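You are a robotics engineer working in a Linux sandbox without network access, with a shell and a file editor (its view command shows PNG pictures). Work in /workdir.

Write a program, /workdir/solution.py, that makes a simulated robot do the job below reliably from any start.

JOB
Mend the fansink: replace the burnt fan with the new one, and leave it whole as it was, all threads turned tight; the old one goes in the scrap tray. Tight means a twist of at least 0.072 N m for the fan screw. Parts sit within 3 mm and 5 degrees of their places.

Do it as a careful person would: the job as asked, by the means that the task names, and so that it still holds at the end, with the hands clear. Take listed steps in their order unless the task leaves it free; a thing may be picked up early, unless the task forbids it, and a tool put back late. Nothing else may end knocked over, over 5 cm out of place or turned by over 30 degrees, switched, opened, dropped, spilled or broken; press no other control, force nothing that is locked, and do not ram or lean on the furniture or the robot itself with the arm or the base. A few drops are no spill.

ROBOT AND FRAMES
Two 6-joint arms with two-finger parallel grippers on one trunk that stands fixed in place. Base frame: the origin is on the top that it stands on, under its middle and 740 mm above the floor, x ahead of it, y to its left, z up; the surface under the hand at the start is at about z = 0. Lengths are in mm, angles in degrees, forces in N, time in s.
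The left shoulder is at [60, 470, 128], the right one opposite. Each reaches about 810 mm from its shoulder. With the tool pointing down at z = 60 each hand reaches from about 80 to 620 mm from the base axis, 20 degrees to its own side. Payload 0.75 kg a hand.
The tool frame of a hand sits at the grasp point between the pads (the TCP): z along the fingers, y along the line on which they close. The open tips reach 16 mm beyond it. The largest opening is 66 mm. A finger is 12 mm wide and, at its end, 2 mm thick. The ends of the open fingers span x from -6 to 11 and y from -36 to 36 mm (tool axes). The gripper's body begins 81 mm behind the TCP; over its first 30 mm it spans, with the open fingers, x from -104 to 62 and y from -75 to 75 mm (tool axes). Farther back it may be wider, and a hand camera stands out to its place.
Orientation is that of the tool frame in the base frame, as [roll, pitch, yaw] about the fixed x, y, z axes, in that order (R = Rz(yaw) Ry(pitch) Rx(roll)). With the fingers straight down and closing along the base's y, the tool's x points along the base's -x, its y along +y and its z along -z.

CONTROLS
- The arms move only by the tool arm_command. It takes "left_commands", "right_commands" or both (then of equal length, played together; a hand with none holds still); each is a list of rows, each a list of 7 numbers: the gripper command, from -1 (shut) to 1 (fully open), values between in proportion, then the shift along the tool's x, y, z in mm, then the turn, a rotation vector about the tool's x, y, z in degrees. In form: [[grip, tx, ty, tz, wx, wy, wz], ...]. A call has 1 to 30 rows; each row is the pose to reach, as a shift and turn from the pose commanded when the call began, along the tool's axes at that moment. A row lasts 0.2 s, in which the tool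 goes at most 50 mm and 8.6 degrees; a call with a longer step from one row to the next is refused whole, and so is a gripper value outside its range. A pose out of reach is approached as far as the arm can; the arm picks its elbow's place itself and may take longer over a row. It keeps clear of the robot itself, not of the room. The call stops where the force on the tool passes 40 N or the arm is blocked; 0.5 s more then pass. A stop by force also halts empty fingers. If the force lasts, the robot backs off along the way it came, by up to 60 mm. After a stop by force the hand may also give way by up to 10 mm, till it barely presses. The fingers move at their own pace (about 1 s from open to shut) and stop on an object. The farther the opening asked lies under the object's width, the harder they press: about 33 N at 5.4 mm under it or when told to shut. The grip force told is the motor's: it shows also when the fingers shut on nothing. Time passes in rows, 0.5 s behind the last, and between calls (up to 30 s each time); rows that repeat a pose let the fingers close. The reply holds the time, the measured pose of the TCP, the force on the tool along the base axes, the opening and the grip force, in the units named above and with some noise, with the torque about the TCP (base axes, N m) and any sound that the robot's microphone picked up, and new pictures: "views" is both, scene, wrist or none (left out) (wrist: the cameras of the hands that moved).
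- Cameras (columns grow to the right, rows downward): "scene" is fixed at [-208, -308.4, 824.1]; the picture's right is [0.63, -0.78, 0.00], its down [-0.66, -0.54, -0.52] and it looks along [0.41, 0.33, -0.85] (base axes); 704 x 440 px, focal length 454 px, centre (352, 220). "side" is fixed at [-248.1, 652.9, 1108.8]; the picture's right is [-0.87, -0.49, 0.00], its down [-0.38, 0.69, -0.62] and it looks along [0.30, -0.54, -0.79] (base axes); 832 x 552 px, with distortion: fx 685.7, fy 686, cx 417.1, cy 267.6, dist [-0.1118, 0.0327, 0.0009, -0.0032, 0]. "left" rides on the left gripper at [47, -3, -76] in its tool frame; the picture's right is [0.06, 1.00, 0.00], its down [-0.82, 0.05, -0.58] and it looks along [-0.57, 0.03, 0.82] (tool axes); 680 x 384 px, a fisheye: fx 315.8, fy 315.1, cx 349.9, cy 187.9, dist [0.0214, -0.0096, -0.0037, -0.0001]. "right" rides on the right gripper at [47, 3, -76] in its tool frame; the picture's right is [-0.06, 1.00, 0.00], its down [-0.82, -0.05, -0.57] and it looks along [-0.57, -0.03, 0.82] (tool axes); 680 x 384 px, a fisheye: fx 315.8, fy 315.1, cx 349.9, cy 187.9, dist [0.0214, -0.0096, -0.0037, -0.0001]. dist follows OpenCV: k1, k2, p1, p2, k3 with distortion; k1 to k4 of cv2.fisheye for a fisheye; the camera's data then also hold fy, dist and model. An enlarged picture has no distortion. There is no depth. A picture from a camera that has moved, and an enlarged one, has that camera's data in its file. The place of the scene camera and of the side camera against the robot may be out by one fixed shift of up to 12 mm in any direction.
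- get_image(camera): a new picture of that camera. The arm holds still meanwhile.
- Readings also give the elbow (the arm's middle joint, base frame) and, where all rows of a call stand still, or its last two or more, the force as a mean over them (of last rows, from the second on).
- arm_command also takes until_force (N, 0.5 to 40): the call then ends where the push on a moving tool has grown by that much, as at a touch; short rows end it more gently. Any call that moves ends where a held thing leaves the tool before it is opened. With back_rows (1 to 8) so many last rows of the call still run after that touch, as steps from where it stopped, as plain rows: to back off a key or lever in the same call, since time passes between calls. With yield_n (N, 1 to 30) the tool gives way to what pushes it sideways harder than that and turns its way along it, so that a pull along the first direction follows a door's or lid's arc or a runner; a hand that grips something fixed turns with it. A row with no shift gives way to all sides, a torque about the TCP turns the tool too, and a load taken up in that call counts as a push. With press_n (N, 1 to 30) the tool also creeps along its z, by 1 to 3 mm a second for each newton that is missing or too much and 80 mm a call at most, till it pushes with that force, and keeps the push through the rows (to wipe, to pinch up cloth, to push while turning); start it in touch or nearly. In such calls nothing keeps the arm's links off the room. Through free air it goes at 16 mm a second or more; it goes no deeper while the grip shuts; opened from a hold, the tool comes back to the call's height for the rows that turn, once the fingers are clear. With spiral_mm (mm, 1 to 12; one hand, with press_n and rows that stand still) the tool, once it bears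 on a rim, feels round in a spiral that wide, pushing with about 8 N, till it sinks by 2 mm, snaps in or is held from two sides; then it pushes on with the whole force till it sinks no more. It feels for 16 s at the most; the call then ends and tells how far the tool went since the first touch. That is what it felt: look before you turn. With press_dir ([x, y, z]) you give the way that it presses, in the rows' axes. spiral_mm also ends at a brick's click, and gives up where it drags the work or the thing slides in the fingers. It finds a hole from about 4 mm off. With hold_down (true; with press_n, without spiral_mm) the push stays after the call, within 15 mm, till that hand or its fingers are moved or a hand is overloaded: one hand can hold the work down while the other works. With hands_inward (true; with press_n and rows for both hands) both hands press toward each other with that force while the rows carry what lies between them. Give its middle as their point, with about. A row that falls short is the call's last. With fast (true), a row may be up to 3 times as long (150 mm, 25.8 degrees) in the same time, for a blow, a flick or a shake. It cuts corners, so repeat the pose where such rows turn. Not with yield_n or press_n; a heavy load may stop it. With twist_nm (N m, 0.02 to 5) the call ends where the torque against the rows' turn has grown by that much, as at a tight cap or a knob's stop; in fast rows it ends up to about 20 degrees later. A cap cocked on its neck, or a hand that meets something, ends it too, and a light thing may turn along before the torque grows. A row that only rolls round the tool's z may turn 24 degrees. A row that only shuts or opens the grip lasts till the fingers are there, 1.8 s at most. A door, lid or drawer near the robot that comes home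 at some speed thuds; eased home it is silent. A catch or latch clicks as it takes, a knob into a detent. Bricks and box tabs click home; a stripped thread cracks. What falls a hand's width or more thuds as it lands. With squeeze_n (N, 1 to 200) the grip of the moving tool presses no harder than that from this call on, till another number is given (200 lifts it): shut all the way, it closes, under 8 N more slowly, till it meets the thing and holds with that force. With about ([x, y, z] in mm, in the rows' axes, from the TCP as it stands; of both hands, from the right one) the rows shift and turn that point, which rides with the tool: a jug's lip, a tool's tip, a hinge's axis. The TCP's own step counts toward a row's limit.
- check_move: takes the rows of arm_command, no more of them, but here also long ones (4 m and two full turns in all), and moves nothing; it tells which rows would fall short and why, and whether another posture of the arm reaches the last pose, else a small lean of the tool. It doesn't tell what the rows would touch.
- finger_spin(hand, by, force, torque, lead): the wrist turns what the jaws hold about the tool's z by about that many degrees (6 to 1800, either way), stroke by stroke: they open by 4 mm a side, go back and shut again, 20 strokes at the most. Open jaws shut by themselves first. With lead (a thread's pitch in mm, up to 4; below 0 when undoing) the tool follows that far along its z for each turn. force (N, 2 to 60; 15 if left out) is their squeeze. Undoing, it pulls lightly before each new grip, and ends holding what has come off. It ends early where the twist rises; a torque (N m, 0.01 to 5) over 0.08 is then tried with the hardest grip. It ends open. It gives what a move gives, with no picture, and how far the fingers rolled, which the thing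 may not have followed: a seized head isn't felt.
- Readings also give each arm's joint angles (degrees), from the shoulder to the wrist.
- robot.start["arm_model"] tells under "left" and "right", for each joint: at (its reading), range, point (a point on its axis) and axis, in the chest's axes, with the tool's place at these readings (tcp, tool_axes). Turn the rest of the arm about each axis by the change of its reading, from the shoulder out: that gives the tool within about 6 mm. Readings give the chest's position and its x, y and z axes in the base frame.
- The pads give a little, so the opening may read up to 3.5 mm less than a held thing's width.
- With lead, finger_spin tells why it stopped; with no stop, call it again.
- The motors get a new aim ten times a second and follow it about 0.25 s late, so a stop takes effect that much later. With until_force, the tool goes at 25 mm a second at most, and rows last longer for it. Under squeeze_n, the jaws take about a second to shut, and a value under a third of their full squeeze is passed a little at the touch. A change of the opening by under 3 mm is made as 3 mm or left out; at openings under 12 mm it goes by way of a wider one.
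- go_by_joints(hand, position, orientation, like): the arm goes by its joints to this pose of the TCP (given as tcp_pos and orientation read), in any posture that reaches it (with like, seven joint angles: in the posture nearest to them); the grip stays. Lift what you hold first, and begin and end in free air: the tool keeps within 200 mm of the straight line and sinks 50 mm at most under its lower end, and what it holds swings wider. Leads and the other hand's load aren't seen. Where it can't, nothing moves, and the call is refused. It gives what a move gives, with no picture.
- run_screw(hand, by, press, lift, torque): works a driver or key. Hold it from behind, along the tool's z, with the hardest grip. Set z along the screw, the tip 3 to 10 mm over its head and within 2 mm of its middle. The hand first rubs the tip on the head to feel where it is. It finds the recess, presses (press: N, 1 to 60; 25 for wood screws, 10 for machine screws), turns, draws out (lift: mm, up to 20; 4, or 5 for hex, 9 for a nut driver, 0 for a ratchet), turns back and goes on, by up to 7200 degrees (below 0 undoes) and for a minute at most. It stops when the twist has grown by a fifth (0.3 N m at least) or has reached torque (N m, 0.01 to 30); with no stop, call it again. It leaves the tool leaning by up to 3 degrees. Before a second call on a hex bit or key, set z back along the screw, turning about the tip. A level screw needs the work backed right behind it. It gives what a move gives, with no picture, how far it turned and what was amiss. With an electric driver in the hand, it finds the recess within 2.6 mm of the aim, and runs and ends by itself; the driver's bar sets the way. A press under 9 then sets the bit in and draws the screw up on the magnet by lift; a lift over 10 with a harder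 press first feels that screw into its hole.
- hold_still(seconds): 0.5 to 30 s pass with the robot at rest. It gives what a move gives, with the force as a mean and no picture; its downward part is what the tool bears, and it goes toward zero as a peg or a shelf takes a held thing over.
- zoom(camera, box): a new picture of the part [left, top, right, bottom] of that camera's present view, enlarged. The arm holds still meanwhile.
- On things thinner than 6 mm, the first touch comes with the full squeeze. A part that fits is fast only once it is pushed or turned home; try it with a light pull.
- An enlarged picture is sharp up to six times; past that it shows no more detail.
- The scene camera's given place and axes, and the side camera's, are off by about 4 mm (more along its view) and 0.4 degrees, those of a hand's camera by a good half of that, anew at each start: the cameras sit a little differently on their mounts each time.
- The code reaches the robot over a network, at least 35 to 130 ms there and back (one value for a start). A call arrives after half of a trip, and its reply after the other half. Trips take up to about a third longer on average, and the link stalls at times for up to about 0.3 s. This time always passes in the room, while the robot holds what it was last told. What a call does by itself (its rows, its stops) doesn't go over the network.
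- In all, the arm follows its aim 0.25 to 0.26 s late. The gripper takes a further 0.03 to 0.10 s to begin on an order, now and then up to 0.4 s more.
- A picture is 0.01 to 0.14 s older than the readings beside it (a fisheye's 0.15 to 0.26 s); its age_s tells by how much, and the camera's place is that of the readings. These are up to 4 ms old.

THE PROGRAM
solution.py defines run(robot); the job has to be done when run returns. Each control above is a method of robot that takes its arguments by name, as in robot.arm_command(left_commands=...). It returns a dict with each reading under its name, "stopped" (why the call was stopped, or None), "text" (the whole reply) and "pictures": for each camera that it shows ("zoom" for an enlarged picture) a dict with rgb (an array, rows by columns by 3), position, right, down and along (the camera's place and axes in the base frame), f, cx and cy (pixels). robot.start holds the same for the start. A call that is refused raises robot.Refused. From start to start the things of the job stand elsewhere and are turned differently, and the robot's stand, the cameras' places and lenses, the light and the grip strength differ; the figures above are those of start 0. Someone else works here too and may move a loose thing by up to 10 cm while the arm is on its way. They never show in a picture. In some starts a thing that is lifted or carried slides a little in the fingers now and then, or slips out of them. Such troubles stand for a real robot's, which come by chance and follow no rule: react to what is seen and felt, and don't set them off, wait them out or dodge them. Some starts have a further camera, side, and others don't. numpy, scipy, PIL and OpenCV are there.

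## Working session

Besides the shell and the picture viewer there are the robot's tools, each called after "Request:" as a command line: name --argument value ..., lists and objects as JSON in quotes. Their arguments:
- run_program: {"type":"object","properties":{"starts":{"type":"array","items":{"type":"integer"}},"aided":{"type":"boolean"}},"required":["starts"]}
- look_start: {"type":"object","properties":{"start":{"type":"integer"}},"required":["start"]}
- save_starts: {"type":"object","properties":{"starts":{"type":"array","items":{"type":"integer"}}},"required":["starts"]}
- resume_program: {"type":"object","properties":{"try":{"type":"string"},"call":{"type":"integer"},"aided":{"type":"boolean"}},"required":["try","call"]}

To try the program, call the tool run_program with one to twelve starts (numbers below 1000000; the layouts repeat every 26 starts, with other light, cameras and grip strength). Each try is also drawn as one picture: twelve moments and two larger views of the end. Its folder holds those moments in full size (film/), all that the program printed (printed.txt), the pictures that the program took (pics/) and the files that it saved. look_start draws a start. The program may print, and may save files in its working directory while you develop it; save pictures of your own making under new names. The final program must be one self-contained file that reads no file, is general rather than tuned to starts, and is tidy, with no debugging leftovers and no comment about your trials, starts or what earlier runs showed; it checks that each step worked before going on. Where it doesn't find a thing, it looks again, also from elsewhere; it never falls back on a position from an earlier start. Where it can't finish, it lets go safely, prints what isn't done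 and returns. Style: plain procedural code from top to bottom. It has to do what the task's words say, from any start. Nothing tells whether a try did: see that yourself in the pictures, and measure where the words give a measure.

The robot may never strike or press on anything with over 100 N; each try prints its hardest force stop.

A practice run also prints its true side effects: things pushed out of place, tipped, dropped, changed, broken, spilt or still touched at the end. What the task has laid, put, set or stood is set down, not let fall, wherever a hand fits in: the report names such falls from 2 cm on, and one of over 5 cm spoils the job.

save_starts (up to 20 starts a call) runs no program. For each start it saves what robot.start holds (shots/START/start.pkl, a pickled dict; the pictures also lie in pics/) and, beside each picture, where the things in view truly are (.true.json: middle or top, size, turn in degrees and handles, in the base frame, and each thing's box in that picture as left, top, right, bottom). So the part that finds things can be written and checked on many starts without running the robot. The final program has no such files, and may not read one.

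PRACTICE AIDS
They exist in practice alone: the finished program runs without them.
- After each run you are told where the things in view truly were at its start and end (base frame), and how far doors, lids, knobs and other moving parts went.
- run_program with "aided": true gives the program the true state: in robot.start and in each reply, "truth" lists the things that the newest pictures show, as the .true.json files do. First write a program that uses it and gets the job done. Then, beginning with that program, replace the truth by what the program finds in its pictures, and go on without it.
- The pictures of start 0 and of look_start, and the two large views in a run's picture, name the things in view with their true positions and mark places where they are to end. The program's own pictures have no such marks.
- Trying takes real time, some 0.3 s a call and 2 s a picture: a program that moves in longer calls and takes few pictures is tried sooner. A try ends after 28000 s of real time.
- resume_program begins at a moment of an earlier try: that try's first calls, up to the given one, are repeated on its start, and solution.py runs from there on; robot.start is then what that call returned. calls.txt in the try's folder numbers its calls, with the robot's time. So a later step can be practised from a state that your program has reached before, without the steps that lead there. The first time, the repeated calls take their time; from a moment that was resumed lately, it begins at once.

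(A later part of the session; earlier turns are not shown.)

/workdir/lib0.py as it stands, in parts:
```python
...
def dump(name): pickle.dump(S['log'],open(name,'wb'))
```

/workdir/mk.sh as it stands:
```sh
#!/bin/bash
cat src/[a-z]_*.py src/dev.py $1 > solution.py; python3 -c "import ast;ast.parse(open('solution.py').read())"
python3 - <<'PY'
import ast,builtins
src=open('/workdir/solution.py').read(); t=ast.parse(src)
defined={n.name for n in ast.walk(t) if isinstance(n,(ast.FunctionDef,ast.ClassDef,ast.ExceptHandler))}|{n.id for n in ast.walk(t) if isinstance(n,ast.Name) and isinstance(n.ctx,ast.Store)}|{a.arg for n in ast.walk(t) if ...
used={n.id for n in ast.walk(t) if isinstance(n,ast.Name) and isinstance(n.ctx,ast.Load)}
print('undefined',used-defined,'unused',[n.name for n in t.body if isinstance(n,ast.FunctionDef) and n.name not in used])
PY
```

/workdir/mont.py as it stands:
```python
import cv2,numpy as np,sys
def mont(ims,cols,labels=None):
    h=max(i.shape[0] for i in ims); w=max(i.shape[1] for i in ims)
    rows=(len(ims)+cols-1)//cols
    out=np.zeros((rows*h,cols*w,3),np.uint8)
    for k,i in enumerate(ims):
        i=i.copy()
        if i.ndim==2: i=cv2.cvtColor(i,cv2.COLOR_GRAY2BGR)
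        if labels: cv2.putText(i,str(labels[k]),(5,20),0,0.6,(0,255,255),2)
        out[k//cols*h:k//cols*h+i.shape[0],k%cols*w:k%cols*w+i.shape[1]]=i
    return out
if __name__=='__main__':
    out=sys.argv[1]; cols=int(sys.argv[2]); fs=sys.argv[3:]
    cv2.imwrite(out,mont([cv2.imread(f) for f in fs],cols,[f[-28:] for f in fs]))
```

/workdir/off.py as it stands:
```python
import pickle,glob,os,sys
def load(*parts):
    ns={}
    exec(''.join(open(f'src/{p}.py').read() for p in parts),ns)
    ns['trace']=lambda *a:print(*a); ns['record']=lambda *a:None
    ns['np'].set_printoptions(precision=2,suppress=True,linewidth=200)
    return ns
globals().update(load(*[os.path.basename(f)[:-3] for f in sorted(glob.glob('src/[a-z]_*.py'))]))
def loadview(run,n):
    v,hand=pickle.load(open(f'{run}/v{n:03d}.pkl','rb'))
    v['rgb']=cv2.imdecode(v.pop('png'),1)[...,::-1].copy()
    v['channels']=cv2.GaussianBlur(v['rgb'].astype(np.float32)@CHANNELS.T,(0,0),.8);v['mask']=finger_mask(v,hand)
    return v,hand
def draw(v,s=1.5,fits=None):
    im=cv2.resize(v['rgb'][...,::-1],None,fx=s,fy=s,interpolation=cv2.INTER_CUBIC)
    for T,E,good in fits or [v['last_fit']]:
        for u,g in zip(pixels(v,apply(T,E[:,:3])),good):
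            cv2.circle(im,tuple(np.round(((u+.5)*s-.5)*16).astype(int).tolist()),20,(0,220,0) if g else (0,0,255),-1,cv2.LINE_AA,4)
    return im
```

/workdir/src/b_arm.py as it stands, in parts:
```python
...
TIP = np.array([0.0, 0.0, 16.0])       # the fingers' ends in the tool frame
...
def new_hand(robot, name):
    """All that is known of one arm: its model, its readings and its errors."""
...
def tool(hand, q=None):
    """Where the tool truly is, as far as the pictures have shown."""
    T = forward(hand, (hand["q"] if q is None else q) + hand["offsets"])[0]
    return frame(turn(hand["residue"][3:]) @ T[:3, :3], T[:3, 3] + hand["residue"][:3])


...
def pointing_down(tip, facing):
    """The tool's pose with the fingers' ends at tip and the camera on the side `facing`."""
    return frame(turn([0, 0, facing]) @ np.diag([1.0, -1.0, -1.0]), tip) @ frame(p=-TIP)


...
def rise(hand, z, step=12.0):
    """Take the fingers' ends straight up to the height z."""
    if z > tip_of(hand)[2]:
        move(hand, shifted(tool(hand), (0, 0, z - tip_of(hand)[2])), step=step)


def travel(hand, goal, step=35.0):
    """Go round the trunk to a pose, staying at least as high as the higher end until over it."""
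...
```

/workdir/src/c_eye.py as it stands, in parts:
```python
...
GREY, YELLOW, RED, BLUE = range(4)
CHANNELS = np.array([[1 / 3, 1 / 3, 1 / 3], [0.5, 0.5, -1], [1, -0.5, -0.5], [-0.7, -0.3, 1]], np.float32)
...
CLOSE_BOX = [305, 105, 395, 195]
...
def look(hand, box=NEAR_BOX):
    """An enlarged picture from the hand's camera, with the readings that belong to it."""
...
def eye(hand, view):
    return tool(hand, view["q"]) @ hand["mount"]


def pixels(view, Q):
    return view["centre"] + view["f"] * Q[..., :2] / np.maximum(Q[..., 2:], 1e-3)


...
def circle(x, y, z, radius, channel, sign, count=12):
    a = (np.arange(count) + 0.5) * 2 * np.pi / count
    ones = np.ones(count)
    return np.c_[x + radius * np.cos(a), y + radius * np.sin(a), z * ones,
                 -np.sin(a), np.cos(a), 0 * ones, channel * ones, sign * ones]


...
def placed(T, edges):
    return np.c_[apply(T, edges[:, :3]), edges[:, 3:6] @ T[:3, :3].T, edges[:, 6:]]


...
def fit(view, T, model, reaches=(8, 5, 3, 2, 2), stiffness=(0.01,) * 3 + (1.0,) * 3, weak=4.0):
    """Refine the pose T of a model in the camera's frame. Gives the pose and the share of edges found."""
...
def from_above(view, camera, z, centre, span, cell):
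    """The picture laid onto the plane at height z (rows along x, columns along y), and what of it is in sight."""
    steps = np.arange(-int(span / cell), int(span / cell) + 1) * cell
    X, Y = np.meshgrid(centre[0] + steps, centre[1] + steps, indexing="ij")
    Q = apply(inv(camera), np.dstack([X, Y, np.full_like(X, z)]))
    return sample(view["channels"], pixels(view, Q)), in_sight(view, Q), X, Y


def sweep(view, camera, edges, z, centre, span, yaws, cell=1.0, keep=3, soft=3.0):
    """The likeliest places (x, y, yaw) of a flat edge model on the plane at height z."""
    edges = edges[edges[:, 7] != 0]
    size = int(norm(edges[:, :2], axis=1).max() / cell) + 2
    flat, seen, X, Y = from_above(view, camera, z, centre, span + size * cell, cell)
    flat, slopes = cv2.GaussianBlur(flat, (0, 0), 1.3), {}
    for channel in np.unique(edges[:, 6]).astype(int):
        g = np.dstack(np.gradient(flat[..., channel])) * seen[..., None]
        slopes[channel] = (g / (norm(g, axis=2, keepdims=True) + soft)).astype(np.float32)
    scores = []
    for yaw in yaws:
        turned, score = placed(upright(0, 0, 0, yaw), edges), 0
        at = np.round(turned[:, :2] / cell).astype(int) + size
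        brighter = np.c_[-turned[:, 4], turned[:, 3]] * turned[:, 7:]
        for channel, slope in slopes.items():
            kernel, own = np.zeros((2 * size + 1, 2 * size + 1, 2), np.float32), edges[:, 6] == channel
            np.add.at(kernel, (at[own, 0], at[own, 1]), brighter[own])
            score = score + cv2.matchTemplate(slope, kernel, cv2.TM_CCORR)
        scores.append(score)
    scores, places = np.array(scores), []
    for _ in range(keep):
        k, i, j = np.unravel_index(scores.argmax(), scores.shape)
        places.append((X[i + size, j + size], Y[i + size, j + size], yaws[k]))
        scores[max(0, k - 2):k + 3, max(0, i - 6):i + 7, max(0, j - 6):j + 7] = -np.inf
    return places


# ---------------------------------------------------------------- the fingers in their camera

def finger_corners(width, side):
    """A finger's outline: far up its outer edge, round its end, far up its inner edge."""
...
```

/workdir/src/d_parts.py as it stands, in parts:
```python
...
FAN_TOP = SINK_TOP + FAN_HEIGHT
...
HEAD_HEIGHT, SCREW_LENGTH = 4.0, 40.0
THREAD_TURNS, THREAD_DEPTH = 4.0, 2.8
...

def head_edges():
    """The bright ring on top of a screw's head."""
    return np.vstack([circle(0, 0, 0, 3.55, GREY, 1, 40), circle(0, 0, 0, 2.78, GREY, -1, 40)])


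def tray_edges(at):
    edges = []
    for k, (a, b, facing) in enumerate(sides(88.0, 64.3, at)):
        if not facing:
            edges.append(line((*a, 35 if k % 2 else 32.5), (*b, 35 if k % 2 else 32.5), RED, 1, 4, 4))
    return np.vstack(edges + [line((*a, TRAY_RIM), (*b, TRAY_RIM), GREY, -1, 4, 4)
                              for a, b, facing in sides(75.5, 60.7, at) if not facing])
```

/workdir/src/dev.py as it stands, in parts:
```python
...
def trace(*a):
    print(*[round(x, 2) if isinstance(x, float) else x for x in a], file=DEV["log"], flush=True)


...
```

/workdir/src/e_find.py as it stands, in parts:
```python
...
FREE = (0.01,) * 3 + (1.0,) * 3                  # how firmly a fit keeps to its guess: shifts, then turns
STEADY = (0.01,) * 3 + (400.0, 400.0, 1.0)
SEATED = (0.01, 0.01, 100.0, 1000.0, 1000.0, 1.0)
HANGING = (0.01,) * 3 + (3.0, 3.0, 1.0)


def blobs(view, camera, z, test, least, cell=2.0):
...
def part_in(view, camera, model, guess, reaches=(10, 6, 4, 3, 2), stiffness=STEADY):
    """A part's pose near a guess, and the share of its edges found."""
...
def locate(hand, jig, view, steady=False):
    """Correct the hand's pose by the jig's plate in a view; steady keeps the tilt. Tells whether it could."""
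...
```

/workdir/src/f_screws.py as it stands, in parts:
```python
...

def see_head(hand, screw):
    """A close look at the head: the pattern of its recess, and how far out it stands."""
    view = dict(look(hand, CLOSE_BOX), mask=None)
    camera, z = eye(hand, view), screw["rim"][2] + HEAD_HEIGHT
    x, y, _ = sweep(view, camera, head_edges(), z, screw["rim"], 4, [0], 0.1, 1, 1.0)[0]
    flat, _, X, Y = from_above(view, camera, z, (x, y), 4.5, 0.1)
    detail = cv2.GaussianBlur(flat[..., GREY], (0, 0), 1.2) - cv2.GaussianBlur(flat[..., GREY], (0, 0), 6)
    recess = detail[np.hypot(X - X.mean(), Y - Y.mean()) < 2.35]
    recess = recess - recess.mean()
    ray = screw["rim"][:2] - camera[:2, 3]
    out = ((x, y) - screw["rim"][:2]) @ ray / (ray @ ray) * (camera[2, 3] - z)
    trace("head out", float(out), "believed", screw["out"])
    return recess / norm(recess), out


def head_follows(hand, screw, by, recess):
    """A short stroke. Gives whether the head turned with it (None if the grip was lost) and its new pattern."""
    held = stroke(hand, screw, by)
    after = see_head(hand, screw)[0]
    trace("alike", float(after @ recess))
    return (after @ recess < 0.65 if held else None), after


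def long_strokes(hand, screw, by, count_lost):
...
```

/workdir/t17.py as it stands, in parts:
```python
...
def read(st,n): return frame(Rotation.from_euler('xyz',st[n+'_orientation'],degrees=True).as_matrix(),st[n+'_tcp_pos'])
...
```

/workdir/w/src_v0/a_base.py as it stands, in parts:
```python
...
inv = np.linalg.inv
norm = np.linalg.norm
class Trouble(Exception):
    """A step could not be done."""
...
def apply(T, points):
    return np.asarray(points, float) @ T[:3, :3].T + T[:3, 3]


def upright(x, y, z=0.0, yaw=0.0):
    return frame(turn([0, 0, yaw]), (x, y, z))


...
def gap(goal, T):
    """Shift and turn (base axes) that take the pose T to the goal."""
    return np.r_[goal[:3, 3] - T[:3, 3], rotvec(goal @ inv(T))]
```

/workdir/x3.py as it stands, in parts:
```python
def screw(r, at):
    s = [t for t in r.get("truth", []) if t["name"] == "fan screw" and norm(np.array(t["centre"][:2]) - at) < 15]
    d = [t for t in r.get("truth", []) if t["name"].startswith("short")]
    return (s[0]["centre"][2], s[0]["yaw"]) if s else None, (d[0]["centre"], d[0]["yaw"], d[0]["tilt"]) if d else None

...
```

View /workdir/start0/pics/000_scene.png

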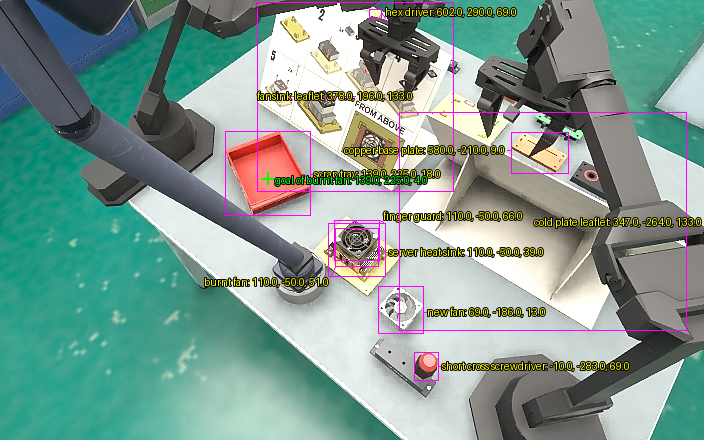

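```bash
cd /workdir && cat > x6.py <<'E'


def run(robot):
    left, right = new_hand(robot, "left"), new_hand(robot, "right")
    for hand in (left, right):
        rise(hand, 300, step=20)
    travel(left, pointing_down((20, 280, 250), 180))
    robot.zoom(camera="scene", box=[250, 0, 460, 200])
    robot.get_image(camera="side")
E
./mk.sh x6.py; grep -n "^fan " -B1 runs/020_start0/log.txt runs/020_start4/log.txt runs/020_start11/log.txt | cut -c1-100
```

```text
undefined set() unused ['tilt_of', 'run', 'run']
runs/020_start0/log.txt-176-look 24 t 296.2 right tip [  67.6  -176.6    83.48] facing 177.23 w 65.9
runs/020_start0/log.txt:177:fan 0.99 [  63.75 -176.4     0.64]
--
runs/020_start4/log.txt-205-look 25 t 319.8 right tip [ 126.77 -149.41   84.94] facing -139.05 w 65.
runs/020_start4/log.txt:206:fan 0.98 [ 128.19 -148.87    0.85]
--
runs/020_start11/log.txt-195-look 24 t 308.6 right tip [ 115.31 -267.86   84.39] facing -143.53 w 66
runs/020_start11/log.txt:196:fan 0.99 [ 113.38 -270.19    0.63]
```

Request:
run_program --starts '[0]'

```text
start 0: the program ran to its end; ended at 6 s after 5 calls; force stops 0; side effects: none; picture: runs/021_start0/film.png
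truly, at the start (base frame, mm): server heat sink middle [110.0, -50.0, 39.0], turned -90.0 degrees; new fan middle [69.0, -186.0, 13.0], turned -91.0 degrees; finger guard middle [110.0, -50.0, 66.0], turned -90.0 degrees; fan screw middle [85.0, -26.0, 54.0], turned -90.0 degrees; fan screw middle [134.0, -75.0, 54.0], turned -90.0 degrees; burnt fan middle [110.0, -50.0, 51.0], turned -90.0 degrees; scrap tray top [139.0, 225.0, 4.0], turned -114.0 degrees; fansink leaflet middle [378.0, 196.0, 133.0], turned -91.0 degrees; cold plate leaflet middle [347.0, -264.0, 133.0], turned 93.0 degrees; scrap tray middle [139.0, 225.0, 18.0], turned -114.0 degrees; hose fitting middle [615.0, 174.0, 23.0], turned 90.0 degrees; hex driver middle [602.0, 290.0, 69.0], turned 90.0 degrees; short cross screwdriver middle [-10.0, -283.0, 69.0], turned -90.0 degrees; copper base plate middle [580.0, -210.0, 9.0], turned 90.0 degrees; skived fin insert middle [695.0, 0.0, 7.0], turned 90.0 degrees; socket screw middle [695.0, 165.0, 18.0], turned 90.0 degrees
truly, at the end (base frame, mm): server heat sink middle [110.0, -50.0, 39.0], turned -90.0 degrees; new fan middle [69.0, -186.0, 13.0], turned -91.0 degrees; finger guard middle [110.0, -50.0, 66.0], turned -90.0 degrees; fan screw middle [85.0, -26.0, 54.0], turned -90.0 degrees; fan screw middle [134.0, -75.0, 54.0], turned -90.0 degrees; burnt fan middle [110.0, -50.0, 51.0], turned -90.0 degrees; scrap tray top [139.0, 225.0, 4.0], turned -114.0 degrees; cold plate leaflet middle [347.0, -264.0, 133.0], turned 93.0 degrees; scrap tray middle [139.0, 225.0, 18.0], turned -114.0 degrees; short cross screwdriver middle [-10.0, -283.0, 69.0], turned -90.0 degrees; fansink leaflet middle [378.0, 196.0, 133.0], turned -91.0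 degrees; copper base plate middle [580.0, -210.0, 9.0], turned 90.0 degrees; manifold block middle [580.0, -355.0, 8.0], turned 90.0 degrees
```

```bash
cd /workdir && ./mk.sh >/dev/null; python3 - <<'E'
from off import *
a=cv2.imread('runs/021_start0/pics/001_zoom.png'); print(a.shape)
ims=[a]
for r,n in (('runs/020_start0',25),('runs/020_start11',25)):
    v,h=loadview(r,n); ims.append(v['rgb'][...,::-1])
H=700
cv2.imwrite('w/a.png',np.hstack([cv2.resize(i,(int(i.shape[1]*H/i.shape[0]),H)) for i in ims]))
E
```

```text
[ WARN:0@0.196] global loadsave.cpp:275 findDecoder imread_('runs/021_start0/pics/001_zoom.png'): can't open/read file: check file path/integrity
Traceback (most recent call last):
  File "<stdin>", line 2, in <module>
AttributeError: 'NoneType' object has no attribute 'shape'
```

```bash
cd /workdir && ls runs/021_start0/pics; python3 - <<'E'
from off import *
a=cv2.imread(glob.glob('runs/021_start0/pics/*zoom.png')[0]); print(a.shape)
ims=[a]
for r,n in (('runs/020_start0',25),('runs/020_start11',25)):
    v,h=loadview(r,n); ims.append(v['rgb'][...,::-1])
H=640
cv2.imwrite('w/a.png',np.hstack([cv2.resize(i,(int(i.shape[1]*H/i.shape[0]),H)) for i in ims]))
E
```

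```text
000_left.json
000_left.png
000_right.json
000_right.png
000_scene.json
000_scene.png
000_side.json
000_side.png
005_zoom.json
005_zoom.png
006_side.json
006_side.png
(440, 704, 3)
```

View /workdir/w/a.png

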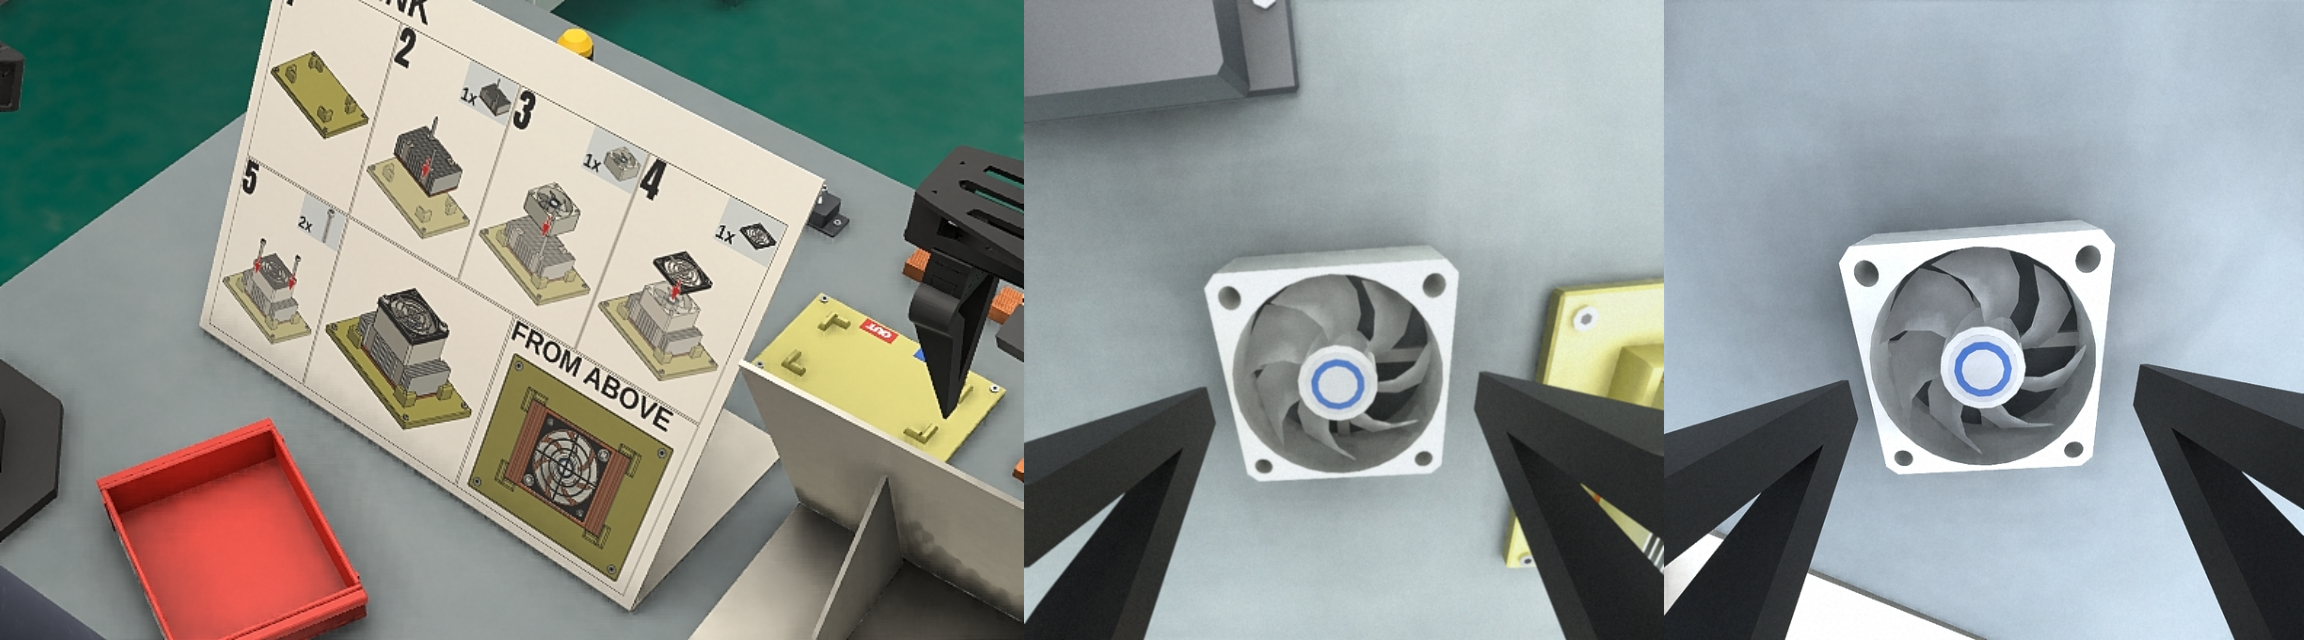

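```bash
cd /workdir && for s in 0 2 4 7 8 9 10 11 12 13 16 17; do echo "$s: $(grep 'head out' runs/020_start$s/log.txt | awk '{printf "%s(%s) ", $3, $5}')"; done; python3 - <<'E'
from off import *
import mont
ims=[];lab=[]
for r,ns in (('10',(5,6,8,10,12)),('16',(5,8,58))):
    for n in ns:
        v,h=loadview('runs/020_start'+r,n); ims.append(cv2.resize(v['rgb'][...,::-1],(400,400))); lab.append(f'{r}:{n}')
cv2.imwrite('w/a.png',mont.mont(ims,4,lab))
E
```

```text
0: 0.0(0.0) 0.77(0.06) 4.1(2.8) -0.62(0.0) -0.56(0.06) 2.67(2.8) 0.0(0.08) 0.41(0.0) 0.23(0.0) 0.21(0.0) 0.19(0.0) 1.4(0.0) 1.19(0.0) 0.17(0.0) -0.36(0.08) -0.38(0.0) -0.36(0.0) -0.35(0.0) -0.14(0.0) -0.72(0.0) -0.14(0.0) 
2: -0.03(0.0) 0.43(0.06) 3.57(2.8) -0.55(0.0) -0.75(0.06) 2.67(2.8) 
4: -0.35(0.0) 0.02(0.06) 0.41(0.06) 2.95(2.8) -0.75(0.0) -0.73(0.06) 3.92(2.8) -0.58(0.08) 0.13(0.0) -0.95(0.0) -0.56(0.0) -0.63(0.0) -0.19(0.0) -0.4(0.0) -0.05(0.08) -0.05(0.0) -0.46(0.0) 0.28(0.0) 0.35(0.0) 0.74(0.0) 0.12(0.0) 
7: -0.03(0.0) 0.55(0.06) 4.11(2.8) 0.05(0.0) -0.14(0.06) 4.58(2.8) 0.0(0.08) 0.0(0.0) 0.36(0.0) -0.12(0.0) 0.2(0.0) -0.15(0.0) 0.2(0.0) 0.15(0.08) 0.0(0.15) -0.85(0.09) 0.2(0.03) -0.2(0.0) -0.15(0.0) -0.33(0.0) 0.15(0.0) 
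8: -0.02(0.0) -0.33(0.06) 3.74(2.8) -0.02(0.0) -0.37(0.06) 4.23(2.8) 0.56(0.08) 0.36(0.56) 1.7(0.5) 0.52(0.44) 0.22(0.38) 0.24(0.31) 0.33(0.31) -0.06(0.08) -0.25(0.0) -0.15(0.0) 0.1(0.0) -0.03(0.0) -0.06(0.0) -0.06(0.0) -0.41(0.0) 
9: 0.21(0.0) -0.3(0.06) 2.69(2.8) -1.56(0.0) -1.93(0.06) 3.15(2.8) 0.87(0.08) 0.87(0.87) 0.46(0.8) 0.84(0.74) 0.27(0.68) 0.68(0.62) 0.22(0.56) 0.61(0.56) -1.4(0.08) -1.4(0.0) -1.28(0.0) -1.15(0.0) -1.62(0.0) -1.62(0.0) -1.47(0.0) -1.39(0.0) 
10: 2.18(0.0) 3.1(0.06) 1.36(2.8) 1.2(2.8) -0.22(2.8) 
11: -1.03(0.0) -0.07(0.06) 1.89(2.8) -0.22(0.0) -0.72(0.06) 3.82(2.8) 0.66(0.08) 0.43(0.66) 0.92(0.59) 0.8(0.53) 0.33(0.47) 0.88(0.41) 0.07(0.41) -0.91(0.08) -1.28(0.0) -1.36(0.0) -1.95(0.0) -2.74(0.0) -2.92(0.0) -2.88(0.0) -1.14(0.0) 
12: -0.4(0.0) -0.51(0.06) 2.41(2.8) -0.18(0.0) -0.58(0.06) 2.64(2.8) 0.23(0.08) 0.38(0.23) 1.59(0.17) 0.0(0.11) -0.09(0.05) -0.07(0.0) -0.18(0.0) 0.38(0.0) -0.68(0.08) -0.87(0.0) -0.63(0.0) -1.12(0.0) -1.2(0.0) -1.64(0.0) -0.11(0.0) 
13: 0.53(0.0) 0.94(0.06) 3.94(2.8) -0.64(0.0) -1.36(0.06) 2.97(2.8) 
16: 0.58(0.0) 1.0(0.06) 3.45(2.8) -0.83(0.0) -1.24(0.06) 3.31(2.8) 0.88(0.08) 0.88(0.88) 1.42(0.82) 1.64(0.76) 1.88(0.7) 2.51(0.63) 0.67(0.63) -1.19(0.08) -1.19(0.0) -1.56(0.0) -0.47(0.0) -0.3(0.0) -0.91(0.0) -0.97(0.0) 
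17: -0.25(0.0) -0.22(0.06) 2.02(2.8) -0.58(0.0) -1.16(0.06) 3.01(2.8) -0.26(0.08) 0.1(0.0) -0.13(0.0) -0.56(0.0) -0.47(0.0) -0.28(0.0) -0.49(0.0) 0.2(0.08) 0.2(0.2) 0.73(0.14) 1.36(0.07) 1.2(0.01) 1.74(0.0) 0.22(0.0) 
```

View /workdir/w/a.png

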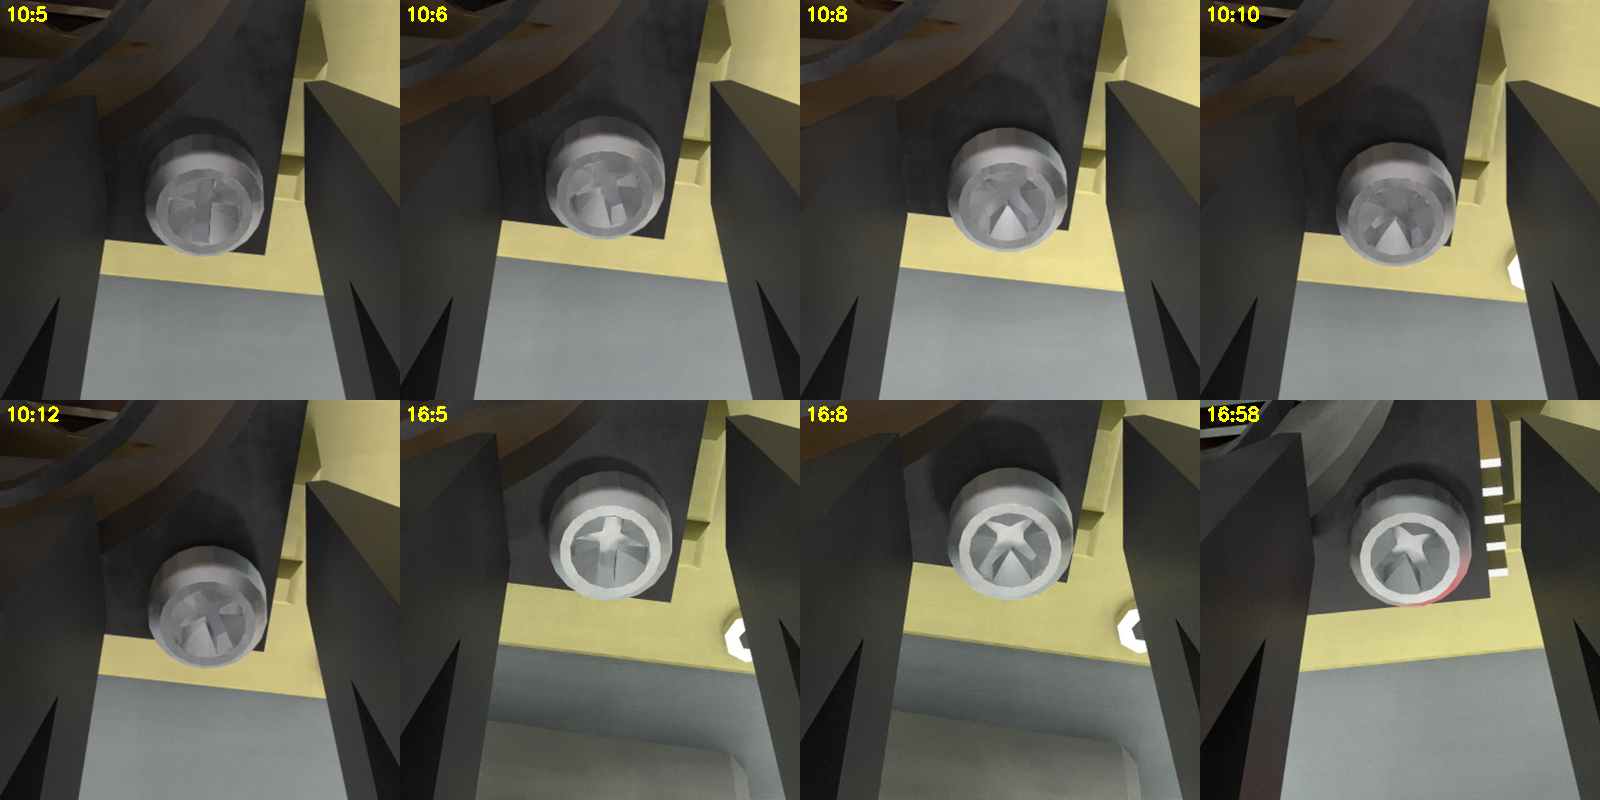

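```bash
cd /workdir && cat > t33.py <<'E'
from off import *
items=[]
for run in sorted(glob.glob('runs/020_start*')):
    L=open(run+'/log.txt').read().split('\n'); rim=None
    try: jig=pickle.load(open(run+'/s1.pkl','rb'))[2]
    except Exception: jig=None
    for l in L:
        if l.startswith('look'): n=int(l.split()[1])
        if l.startswith('head out'):
            v,h=loadview(run,n); v['mask']=None
            items.append(dict(run=run[-2:].strip('t'),n=n,rgb=v['rgb'],f=v['f'],centre=v['centre'],cam=eye(h,v),tip=apply(tool(h,v['q']),TIP),out=float(l.split()[2]),bel=float(l.split()[4])))
pickle.dump(items,open('w/heads2.pkl','wb')); print(len(items), items[0]['rgb'].shape, items[0]['f'])
E
python3 t33.py; cat > t34.py <<'E'
from off import *
items=pickle.load(open('w/heads2.pkl','rb'))
def view(it): return dict(rgb=it['rgb'],f=it['f'],centre=it['centre'],mask=None,channels=cv2.GaussianBlur(it['rgb'].astype(np.float32)@CHANNELS.T,(0,0),.8))
acc=[];vs=[]
for it in items[::3]:
    if it['run'] in('10',): continue
    v=view(it); z=74+(2.8 if it['bel']>2 else 0)
    x,y,_=sweep(v,it['cam'],head_edges(),z,it['tip'],4,[0],0.1,1,1.0)[0]
    d=it['cam'][:2,3]-[x,y]; T=upright(x,y,z,np.degrees(np.arctan2(d[1],d[0])))
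    flat=from_above(v,inv(T)@it['cam'],0,(0,0),8,0.04)[0][...,0]
    g=np.hypot(*np.gradient(cv2.GaussianBlur(flat,(0,0),1.5))); acc.append((flat,g/(g+2))); vs.append((v,inv(T)@it['cam']))
print(np.mean([c[:3,3] for _,c in vs],0))
a=np.mean([a[0] for a in acc],0); g=np.mean([a[1] for a in acc],0)
cv2.imwrite('w/a.png',np.hstack([a,g/g.max()*255]))
# radial profiles of mean gradient
for ang in (0,30,60,90,120,150,180,210,240,270,300,330):
    r=np.arange(2,7.5,0.04); p=g[np.round(200+r*np.cos(np.radians(ang))/0.04).astype(int),np.round(200+r*np.sin(np.radians(ang))/0.04).astype(int)]
    k=[i for i in range(2,len(r)-2) if p[i]==p[max(0,i-4):i+5].max() and p[i]>0.25]
    print(ang,[(round(r[i],2),round(float(p[i]),2)) for i in k])
E
python3 t34.py | sed 's/np.float64//g'
```

```text
205 (680, 680, 3) 2316.6
[46.89  0.   89.32]
0 [((2.08), 0.51), ((2.84), 0.67), ((3.56), 0.55), ((4.84), 0.8), ((6.28), 0.53), ((7.32), 0.38)]
30 [((2.84), 0.74), ((3.6), 0.69), ((4.88), 0.73), ((5.92), 0.62), ((6.92), 0.26)]
60 [((2.12), 0.33), ((2.84), 0.78), ((3.6), 0.86), ((4.6), 0.61), ((4.64), 0.61), ((5.0), 0.56), ((5.52), 0.31)]
90 [((2.88), 0.83), ((3.64), 0.86), ((4.32), 0.72)]
120 [((2.2), 0.35), ((2.24), 0.35), ((2.92), 0.85), ((3.64), 0.69), ((4.16), 0.85), ((4.92), 0.29), ((4.96), 0.29), ((5.24), 0.3), ((5.44), 0.3)]
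150 [((2.92), 0.76), ((3.68), 0.6), ((3.96), 0.61)]
180 [((2.92), 0.67), ((3.68), 0.62), ((6.84), 0.3), ((7.28), 0.28)]
210 [((2.92), 0.73), ((3.68), 0.69), ((3.96), 0.67)]
240 [((2.92), 0.81), ((3.64), 0.68), ((4.16), 0.85), ((5.12), 0.31), ((5.72), 0.33), ((6.32), 0.28)]
270 [((2.16), 0.25), ((2.84), 0.83), ((3.6), 0.79), ((4.44), 0.85), ((5.08), 0.41), ((5.48), 0.43), ((6.4), 0.34), ((6.88), 0.35), ((7.08), 0.35)]
300 [((2.84), 0.78), ((3.6), 0.84), ((4.56), 0.6), ((5.0), 0.85), ((5.56), 0.28), ((6.28), 0.59)]
330 [((2.84), 0.75), ((3.56), 0.7), ((4.92), 0.73), ((4.96), 0.73), ((5.88), 0.62), ((6.24), 0.38), ((7.08), 0.27)][ WARN:0@2.900] global loadsave.cpp:1063 imwrite_ Unsupported depth image for selected encoder is fallbacked to CV_8U.
```

View /workdir/w/a.png

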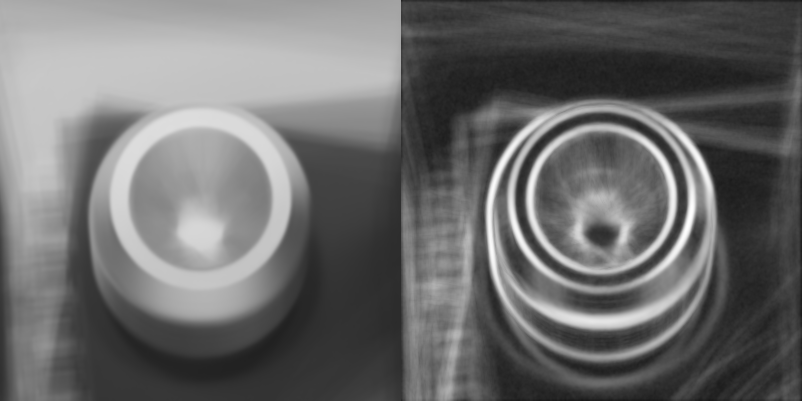

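```bash
cd /workdir && python3 - <<'E'
s=open('src/c_eye.py').read()
a=s.index('def sweep('); b=s.index('# ---------------------------------------------------------------- the fingers in their camera')
new='''def sweep(view, camera, edges, z, centre, span, yaws, cell=1.0, keep=3, soft=3.0):
    """The likeliest places (x, y, yaw) of a flat edge model on the plane at height z."""
    size = int(norm(edges[:, :2], axis=1).max() / cell) + 2
    flat, seen, X, Y = from_above(view, camera, z, centre, span + size * cell, cell)
    flat, slopes = cv2.GaussianBlur(flat, (0, 0), 1.3), {}
    powers = np.where(edges[:, 7] == 0, 2, 1)          # squaring a direction drops its sign
    for channel, power in set(zip(edges[:, 6].astype(int), powers)):
        along_x, along_y = np.gradient(flat[..., channel])
        slope = ((along_x + 1j * along_y) * seen / (np.hypot(along_x, along_y) + soft)) ** power
        slopes[channel, power] = np.dstack([slope.real, slope.imag]).astype(np.float32)
    scores = []
    for yaw in yaws:
        turned, score = placed(upright(0, 0, 0, yaw), edges), 0
        at = np.round(turned[:, :2] / cell).astype(int) + size
        brighter = ((1j * turned[:, 3] - turned[:, 4]) * np.where(edges[:, 7] < 0, -1, 1)) ** powers
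        for (channel, power), slope in slopes.items():
            kernel = np.zeros((2 * size + 1, 2 * size + 1, 2), np.float32)
            own = (edges[:, 6] == channel) & (powers == power)
            np.add.at(kernel, (at[own, 0], at[own, 1]), np.c_[brighter.real, brighter.imag][own])
            score = score + cv2.matchTemplate(slope, kernel, cv2.TM_CCORR)
        scores.append(score)
    scores, places = np.array(scores), []
    for _ in range(keep):
        k, i, j = np.unravel_index(scores.argmax(), scores.shape)
        places.append((X[i + size, j + size], Y[i + size, j + size], yaws[k]))
        scores[max(0, k - 2):k + 3, max(0, i - 6):i + 7, max(0, j - 6):j + 7] = -np.inf
    return places


'''
s=s[:a]+new+s[b:]
open('src/c_eye.py','w').write(s)
s=open('src/d_parts.py').read()
a=s.index('def head_edges('); b=s.index('def tray_edges')
s=s[:a]+'''def head_edges(at):
    """A screw's head, with z from its top: the ring round the recess, the near foot and the far shoulder."""
    foot, shoulder = circle(0, 0, -HEAD_HEIGHT, 4.5, GREY, 0, 48), circle(0, 0, -1.2, 4.5, GREY, 0, 48)
    return np.vstack([circle(0, 0, 0, 3.62, GREY, 0, 40), circle(0, 0, 0, 2.87, GREY, 0, 40),
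                      foot[foot[:, :2] @ at[:2] > 0], shoulder[shoulder[:, :2] @ at[:2] < 0]])


'''+s[b:]
open('src/d_parts.py','w').write(s)
E
cat > t35.py <<'E'
from off import *
items=pickle.load(open('w/heads2.pkl','rb'))
def view(it): return dict(rgb=it['rgb'],f=it['f'],centre=it['centre'],mask=None,channels=cv2.GaussianBlur(it['rgb'].astype(np.float32)@CHANNELS.T,(0,0),.8))
def head(v,camera,guess):
    at=camera[:3,3]-guess; edges=head_edges(at)
    edges[:,:2]=at[:2]+(edges[:,:2]-at[:2])*at[2]/(at[2]-edges[:,2:3])
    x,y,_=sweep(v,camera,edges,guess[2],guess,4,[0],0.1,1,1.0)[0]
    T,share=fit(v,inv(camera)@upright(x,y,guess[2]),head_edges,(6,4,3,2,2),(0.01,)*3+(1e4,)*3,2.0)
    return (camera@T)[:3,3],share
import mont
res={};ims=[]
for it in items:
    v=view(it); p,s=head(v,it['cam'],np.r_[it['tip'][:2],75.4])
    res.setdefault(it['run'],[]).append(f"{p[2]-74:.1f}{'*' if it['bel']>2 else ''}({s:.1f})")
    if it['run']=='10' or (it['run']=='16' and it['n'] in(5,8,58)): ims.append(cv2.resize(draw(v,1),(400,400)))
for k in res: print(k,*res[k])
cv2.imwrite('w/a.png',mont.mont(ims,4,list(range(len(ims)))))
E
python3 t35.py
```

```text
0 0.4(0.9) 0.5(0.9) 3.8*(0.8) 0.2(0.9) 0.2(0.9) 3.6*(0.9) 0.5(0.9) 0.7(0.9) 0.6(0.9) 0.3(0.9) 0.3(0.9) 0.4(0.9) 0.4(0.9) 0.2(0.9) 0.4(0.9) 0.2(0.9) 0.2(1.0) 0.2(0.9) 0.2(0.9) 0.1(0.9) 0.2(0.9)
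10 0.3(0.9) 0.4(0.9) 3.7*(0.8) 3.5*(0.8) 3.8*(0.8)
11 0.2(0.9) 0.5(0.8) 3.9*(0.8) 0.2(0.9) 0.6(0.9) 3.6*(0.9) 0.8(0.8) 0.7(0.8) 0.3(0.9) 0.2(0.8) 0.3(0.8) 0.2(0.8) 0.3(0.8) 0.2(1.0) 0.0(0.9) -0.0(0.9) -0.2(1.0) 0.0(1.0) -0.1(1.0) 0.1(0.9) 0.2(0.9)
12 0.5(0.9) 0.5(0.9) 3.9*(0.8) 0.1(0.9) 0.3(0.9) 3.5*(0.9) 0.9(0.8) 0.9(0.8) 0.7(0.8) 0.4(0.9) 0.4(0.9) 0.2(0.9) 0.3(0.8) 0.5(0.9) 0.6(0.9) 0.5(0.9) 0.3(0.9) 0.1(1.0) -0.1(1.0) 0.2(1.0) 0.3(1.0)
13 0.6(1.0) 0.7(0.9) 3.6*(0.8) 0.4(0.9) 0.5(1.0) 3.8*(0.9)
16 0.5(0.9) 0.4(1.0) 3.3*(0.8) 0.0(0.9) 0.3(0.9) 3.4*(0.9) 0.7(0.9) 0.6(0.9) 0.6(1.0) 0.5(0.9) 0.4(0.9) 0.4(0.9) 0.2(0.9) 0.3(0.9) 0.2(0.9) -0.0(0.9) 0.0(0.9) -0.2(0.9) -0.2(0.9) 0.0(0.9)
17 0.2(0.9) 0.4(0.9) 3.8*(0.7) 0.1(0.9) 0.1(0.9) 3.4*(0.9) 0.6(0.8) 0.6(0.8) 0.5(0.9) 0.4(0.9) 0.4(0.9) 0.4(0.9) 0.3(0.9) 0.5(0.9) 0.5(0.9) 0.3(0.9) 0.2(0.9) 0.0(0.9) 0.0(0.9) 0.0(0.9)
2 0.4(0.9) 0.3(0.9) 3.7*(0.8) 0.2(1.0) 0.3(1.0) 3.5*(0.9)
4 0.3(0.9) 0.4(0.9) 0.5(0.9) 3.9*(0.8) 0.1(0.9) 0.2(0.9) 3.7*(0.9) 0.7(0.9) 0.8(0.9) 0.6(0.9) 0.6(0.9) 0.5(0.9) 0.7(0.9) 0.3(0.9) 0.4(0.9) 0.4(0.9) 0.4(0.9) 0.1(0.9) 0.4(0.9) 0.2(0.9) 0.4(1.0)
7 0.3(0.8) 0.6(0.8) 3.9*(0.8) 0.2(0.9) 0.4(0.9) 3.7*(0.9) 0.7(0.9) 0.7(0.8) 0.8(0.9) 0.7(0.9) 0.6(0.9) 0.8(0.9) 0.6(0.9) 0.7(0.9) 0.7(0.9) 0.7(0.9) 0.4(0.9) 0.2(0.9) 0.3(0.9) 0.4(0.9) 0.4(0.9)
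8 0.1(0.9) 0.4(0.9) 4.0*(0.8) 0.3(0.9) 0.3(0.9) 3.6*(0.8) 0.8(0.9) 0.7(0.9) 0.6(0.9) 0.2(0.9) 0.6(0.9) 0.4(0.9) 0.3(0.9) 0.9(0.9) 1.0(0.9) 0.6(0.9) 0.6(0.9) 0.7(0.9) 0.7(0.9) 0.8(0.9) 0.4(0.9)
9 0.3(0.9) 0.3(0.9) 3.5*(0.8) -0.1(0.9) -0.0(0.9) 3.6*(0.8) 0.6(0.9) 0.6(0.9) 0.1(1.0) -0.0(0.9) -0.0(0.9) 0.1(0.9) 0.1(0.9) 0.3(0.9) 0.4(0.9) 0.4(0.9) 0.3(0.9) 0.2(0.9) -0.0(0.9) 0.2(0.9) 0.1(0.9) 0.0(0.9)
```

```bash
cd /workdir && python3 - <<'E'
s=open('src/f_screws.py').read()
a=s.index('def see_head('); b=s.index('def head_follows')
s=s[:a]+'''def see_head(hand, screw):
    """A close look at the head: the pattern of its recess, and how far out it stands."""
    view = dict(look(hand, CLOSE_BOX), mask=None)
    camera, guess = eye(hand, view), screw["rim"] + [0, 0, HEAD_HEIGHT + THREAD_DEPTH / 2]
    at = camera[:3, 3] - guess
    edges = head_edges(at)
    edges[:, :2] = at[:2] + (edges[:, :2] - at[:2]) * at[2] / (at[2] - edges[:, 2:3])
    x, y, _ = sweep(view, camera, edges, guess[2], guess, 4, [0], 0.1, 1, 1.0)[0]
    T, share = fit(view, inv(camera) @ upright(x, y, guess[2]), head_edges, (6, 4, 3, 2, 2), UNTURNED, 2.0)
    if share < 0.5:
        raise Trouble("no screw's head shows between the fingers")
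    x, y, z = (camera @ T)[:3, 3]
    flat, _, X, Y = from_above(view, camera, z, (x, y), 4.5, 0.1)
    detail = cv2.GaussianBlur(flat[..., GREY], (0, 0), 1.2) - cv2.GaussianBlur(flat[..., GREY], (0, 0), 6)
    recess = detail[np.hypot(X - X.mean(), Y - Y.mean()) < 2.35]
    recess = recess - recess.mean()
    out = z - HEAD_HEIGHT - screw["rim"][2]
    trace("head out", float(out), "believed", screw["out"], share, np.array([x, y]) - screw["rim"][:2])
    screw["rim"] = np.array([x, y, screw["rim"][2]])
    return recess / norm(recess), out


'''+s[b:]
open('src/f_screws.py','w').write(s)
s=open('src/e_find.py').read()
s=s.replace("HANGING = (0.01,) * 3 + (3.0, 3.0, 1.0)\n","HANGING = (0.01,) * 3 + (3.0, 3.0, 1.0)\nUNTURNED = (0.01,) * 3 + (10000.0,) * 3\n")
open('src/e_find.py','w').write(s)
E
cat > t36.py <<'E'
from off import *
import mont
ims=[]
# recess likeness with the new centring
ns=see_head.__globals__
for run in sorted(glob.glob('runs/020_start*')):
    L=open(run+'/log.txt').read().split('\n'); last=None; out=[]; yaw=None
    for l in L:
        if l.startswith('look'): n=int(l.split()[1])
        if l.startswith('head out'):
            v,h=loadview(run,n); ns['look']=lambda *a:v; ns['trace']=lambda *a:None
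            r=see_head(h,{'rim':np.r_[apply(tool(h,v['q']),TIP)[:2],70],'out':0})[0]
            new=None if last is None else r@last; last=r
        if l.startswith('alike'): out.append(f"{float(l.split()[1]):.2f}>{new:.2f}")
    print(run[9:],*out)
    if os.path.exists(run+'/s4.pkl'):
        jig=pickle.load(open(run+'/s1.pkl','rb'))[2]
        v,h=loadview(run,n); locate(h,jig,v); P=jig@upright(0,0,FAN_TOP); o=[]
        for st,re in ((STEADY,(10,6,4,3,2)),(SEATED,(8,5,3,2,2)),(STEADY,(5,3,2,2))):
            G,s=part_in(v,eye(h,v),guard_edges,P,re,st); o+=[round(s,2),gap(G,P)[:3]]
        G,s=part_in(v,eye(h,v),guard_edges,P,(8,5,3,2,2),SEATED); G,s=part_in(v,eye(h,v),guard_edges,G,(3,2,2),FREE);o+=[round(s,2),gap(G,P)]
        print('     ',*o)
E
python3 t36.py
```

```text
start0 0.33>0.35 0.43>0.46 0.31>0.33 0.17>0.17 0.36>0.36 0.81>0.84 0.98>0.99 0.45>0.42 0.21>0.21 0.77>0.75 0.96>0.98
      0.65 [-0.02 -0.45 -0.47] 0.62 [-0.09 -0.47 -0.  ] 0.66 [-0.01 -0.41 -0.54] 0.66 [-0.15 -0.45 -0.02 -0.43  0.97 -0.45]
start10 0.38>0.18
start11 0.21>0.19 0.49>0.52 -0.01>-0.06 -0.22>-0.27 0.92>0.96 0.88>0.95 0.51>0.54 0.99>0.99 0.55>0.58 0.81>0.82 0.97>0.98
      0.76 [-0.37 -0.12 -0.05] 0.76 [-0.38 -0.13 -0.01] 0.76 [-0.37 -0.12 -0.05] 0.77 [-0.4  -0.14  0.05  0.1   0.29 -0.11]
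start12 0.46>0.39 0.63>0.63 0.12>-0.04 -0.04>-0.03 0.54>0.71 0.96>0.96 0.97>0.96 0.40>0.44 0.40>0.40 0.91>0.92 0.98>0.98
      0.59 [-0.97 -0.09  2.77] 0.61 [-0.66  0.06 -0.03] 0.61 [-0.61  0.05 -0.23] 0.61 [-0.62  0.05 -0.18 -0.05  0.13  0.07]
start13 0.46>0.47 0.41>0.42
start16 0.40>0.40 0.44>0.42 0.24>0.24 0.14>0.14 0.98>0.98 0.98>0.99 0.39>0.41 0.32>0.32 0.70>0.68 0.83>0.84
      0.6 [-0.72  0.1   2.78] 0.58 [-0.49  0.3  -0.02] 0.57 [-0.47  0.29 -0.1 ] 0.63 [-0.54  0.52  0.29  0.35  0.61 -0.35]
start17 0.38>0.39 0.45>0.47 0.46>0.42 -0.02>-0.07 0.86>0.83 0.95>0.97 0.45>0.48 0.37>0.40 0.86>0.81 0.96>0.99
      0.71 [-0.32 -0.44 -0.36] 0.7 [-0.41 -0.42 -0.02] 0.71 [-0.31 -0.41 -0.38] 0.7 [-0.4  -0.43 -0.02 -0.22  0.73 -0.45]
start2 0.23>0.28 0.48>0.49
start4 0.66>0.66 0.29>0.31 0.45>0.46 0.35>0.36 0.04>0.07 0.85>0.87 0.96>0.97 0.36>0.39 0.23>0.26 0.98>0.98 0.96>0.97
      0.83 [ 0.06 -0.26 -0.91] 0.7 [-0.08 -0.14 -0.06] 0.83 [ 0.06 -0.25 -0.88] 0.8 [ 0.1  -0.26 -0.91  0.29 -0.73 -0.45]
start7 0.38>0.41 0.40>0.41 0.35>0.35 -0.08>-0.07 0.75>0.82 0.96>0.97 0.37>0.45 0.33>0.36 0.32>0.35 0.65>0.65 0.85>0.86
      0.8 [ 0.02 -0.15 -0.55] 0.73 [-0.09 -0.09 -0.06] 0.8 [ 0.01 -0.14 -0.51] 0.8 [ 0.07 -0.18 -0.7   0.22 -0.6  -0.44]
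start8 0.51>0.49 0.49>0.53 0.30>0.29 0.04>0.06 0.92>0.92 0.90>0.98 0.46>0.49 0.42>0.43 0.47>0.52 0.85>0.82 0.99>0.99
      0.6 [ 0.09  0.25 -0.31] 0.6 [ 0.04  0.28 -0.04] 0.6 [ 0.09  0.25 -0.31] 0.6 [ 0.1   0.25 -0.35  0.11 -0.08 -0.52]
start9 0.47>0.48 0.54>0.56 0.37>0.38 0.08>0.08 0.52>0.51 0.94>0.95 0.97>0.97 0.37>0.40 0.23>0.24 0.51>0.51 0.96>0.96 0.98>0.99
      0.69 [ 0.47  0.26 -0.55] 0.69 [ 0.42  0.35 -0.04] 0.7 [ 0.47  0.26 -0.55] 0.69 [ 0.45  0.29 -0.4  -0.23  0.48 -0.41]
```

```bash
cd /workdir && cat > t37.py <<'E'
from off import *
ims=[]
for run,n in (('runs/020_start16',59),('runs/020_start12',60)):
    jig=pickle.load(open(run+'/s1.pkl','rb'))[2]
    v,h=loadview(run,n); locate(h,jig,v); P=jig@upright(0,0,FAN_TOP)
    T,s=fit(v,inv(eye(h,v))@P,guard_edges,(5,3,2,2),SEATED)
    uv=pixels(v,T[:3,3]); im=draw(v,2.5); c=(uv*2.5).astype(int); ims.append(im[max(0,c[1]-400):c[1]+400,c[0]-400:c[0]+400])
H=min(i.shape[0] for i in ims)
cv2.imwrite('w/a.png',np.hstack([i[:H] for i in ims]))
E
python3 t37.py >/dev/null
```

```text
(no output)
```

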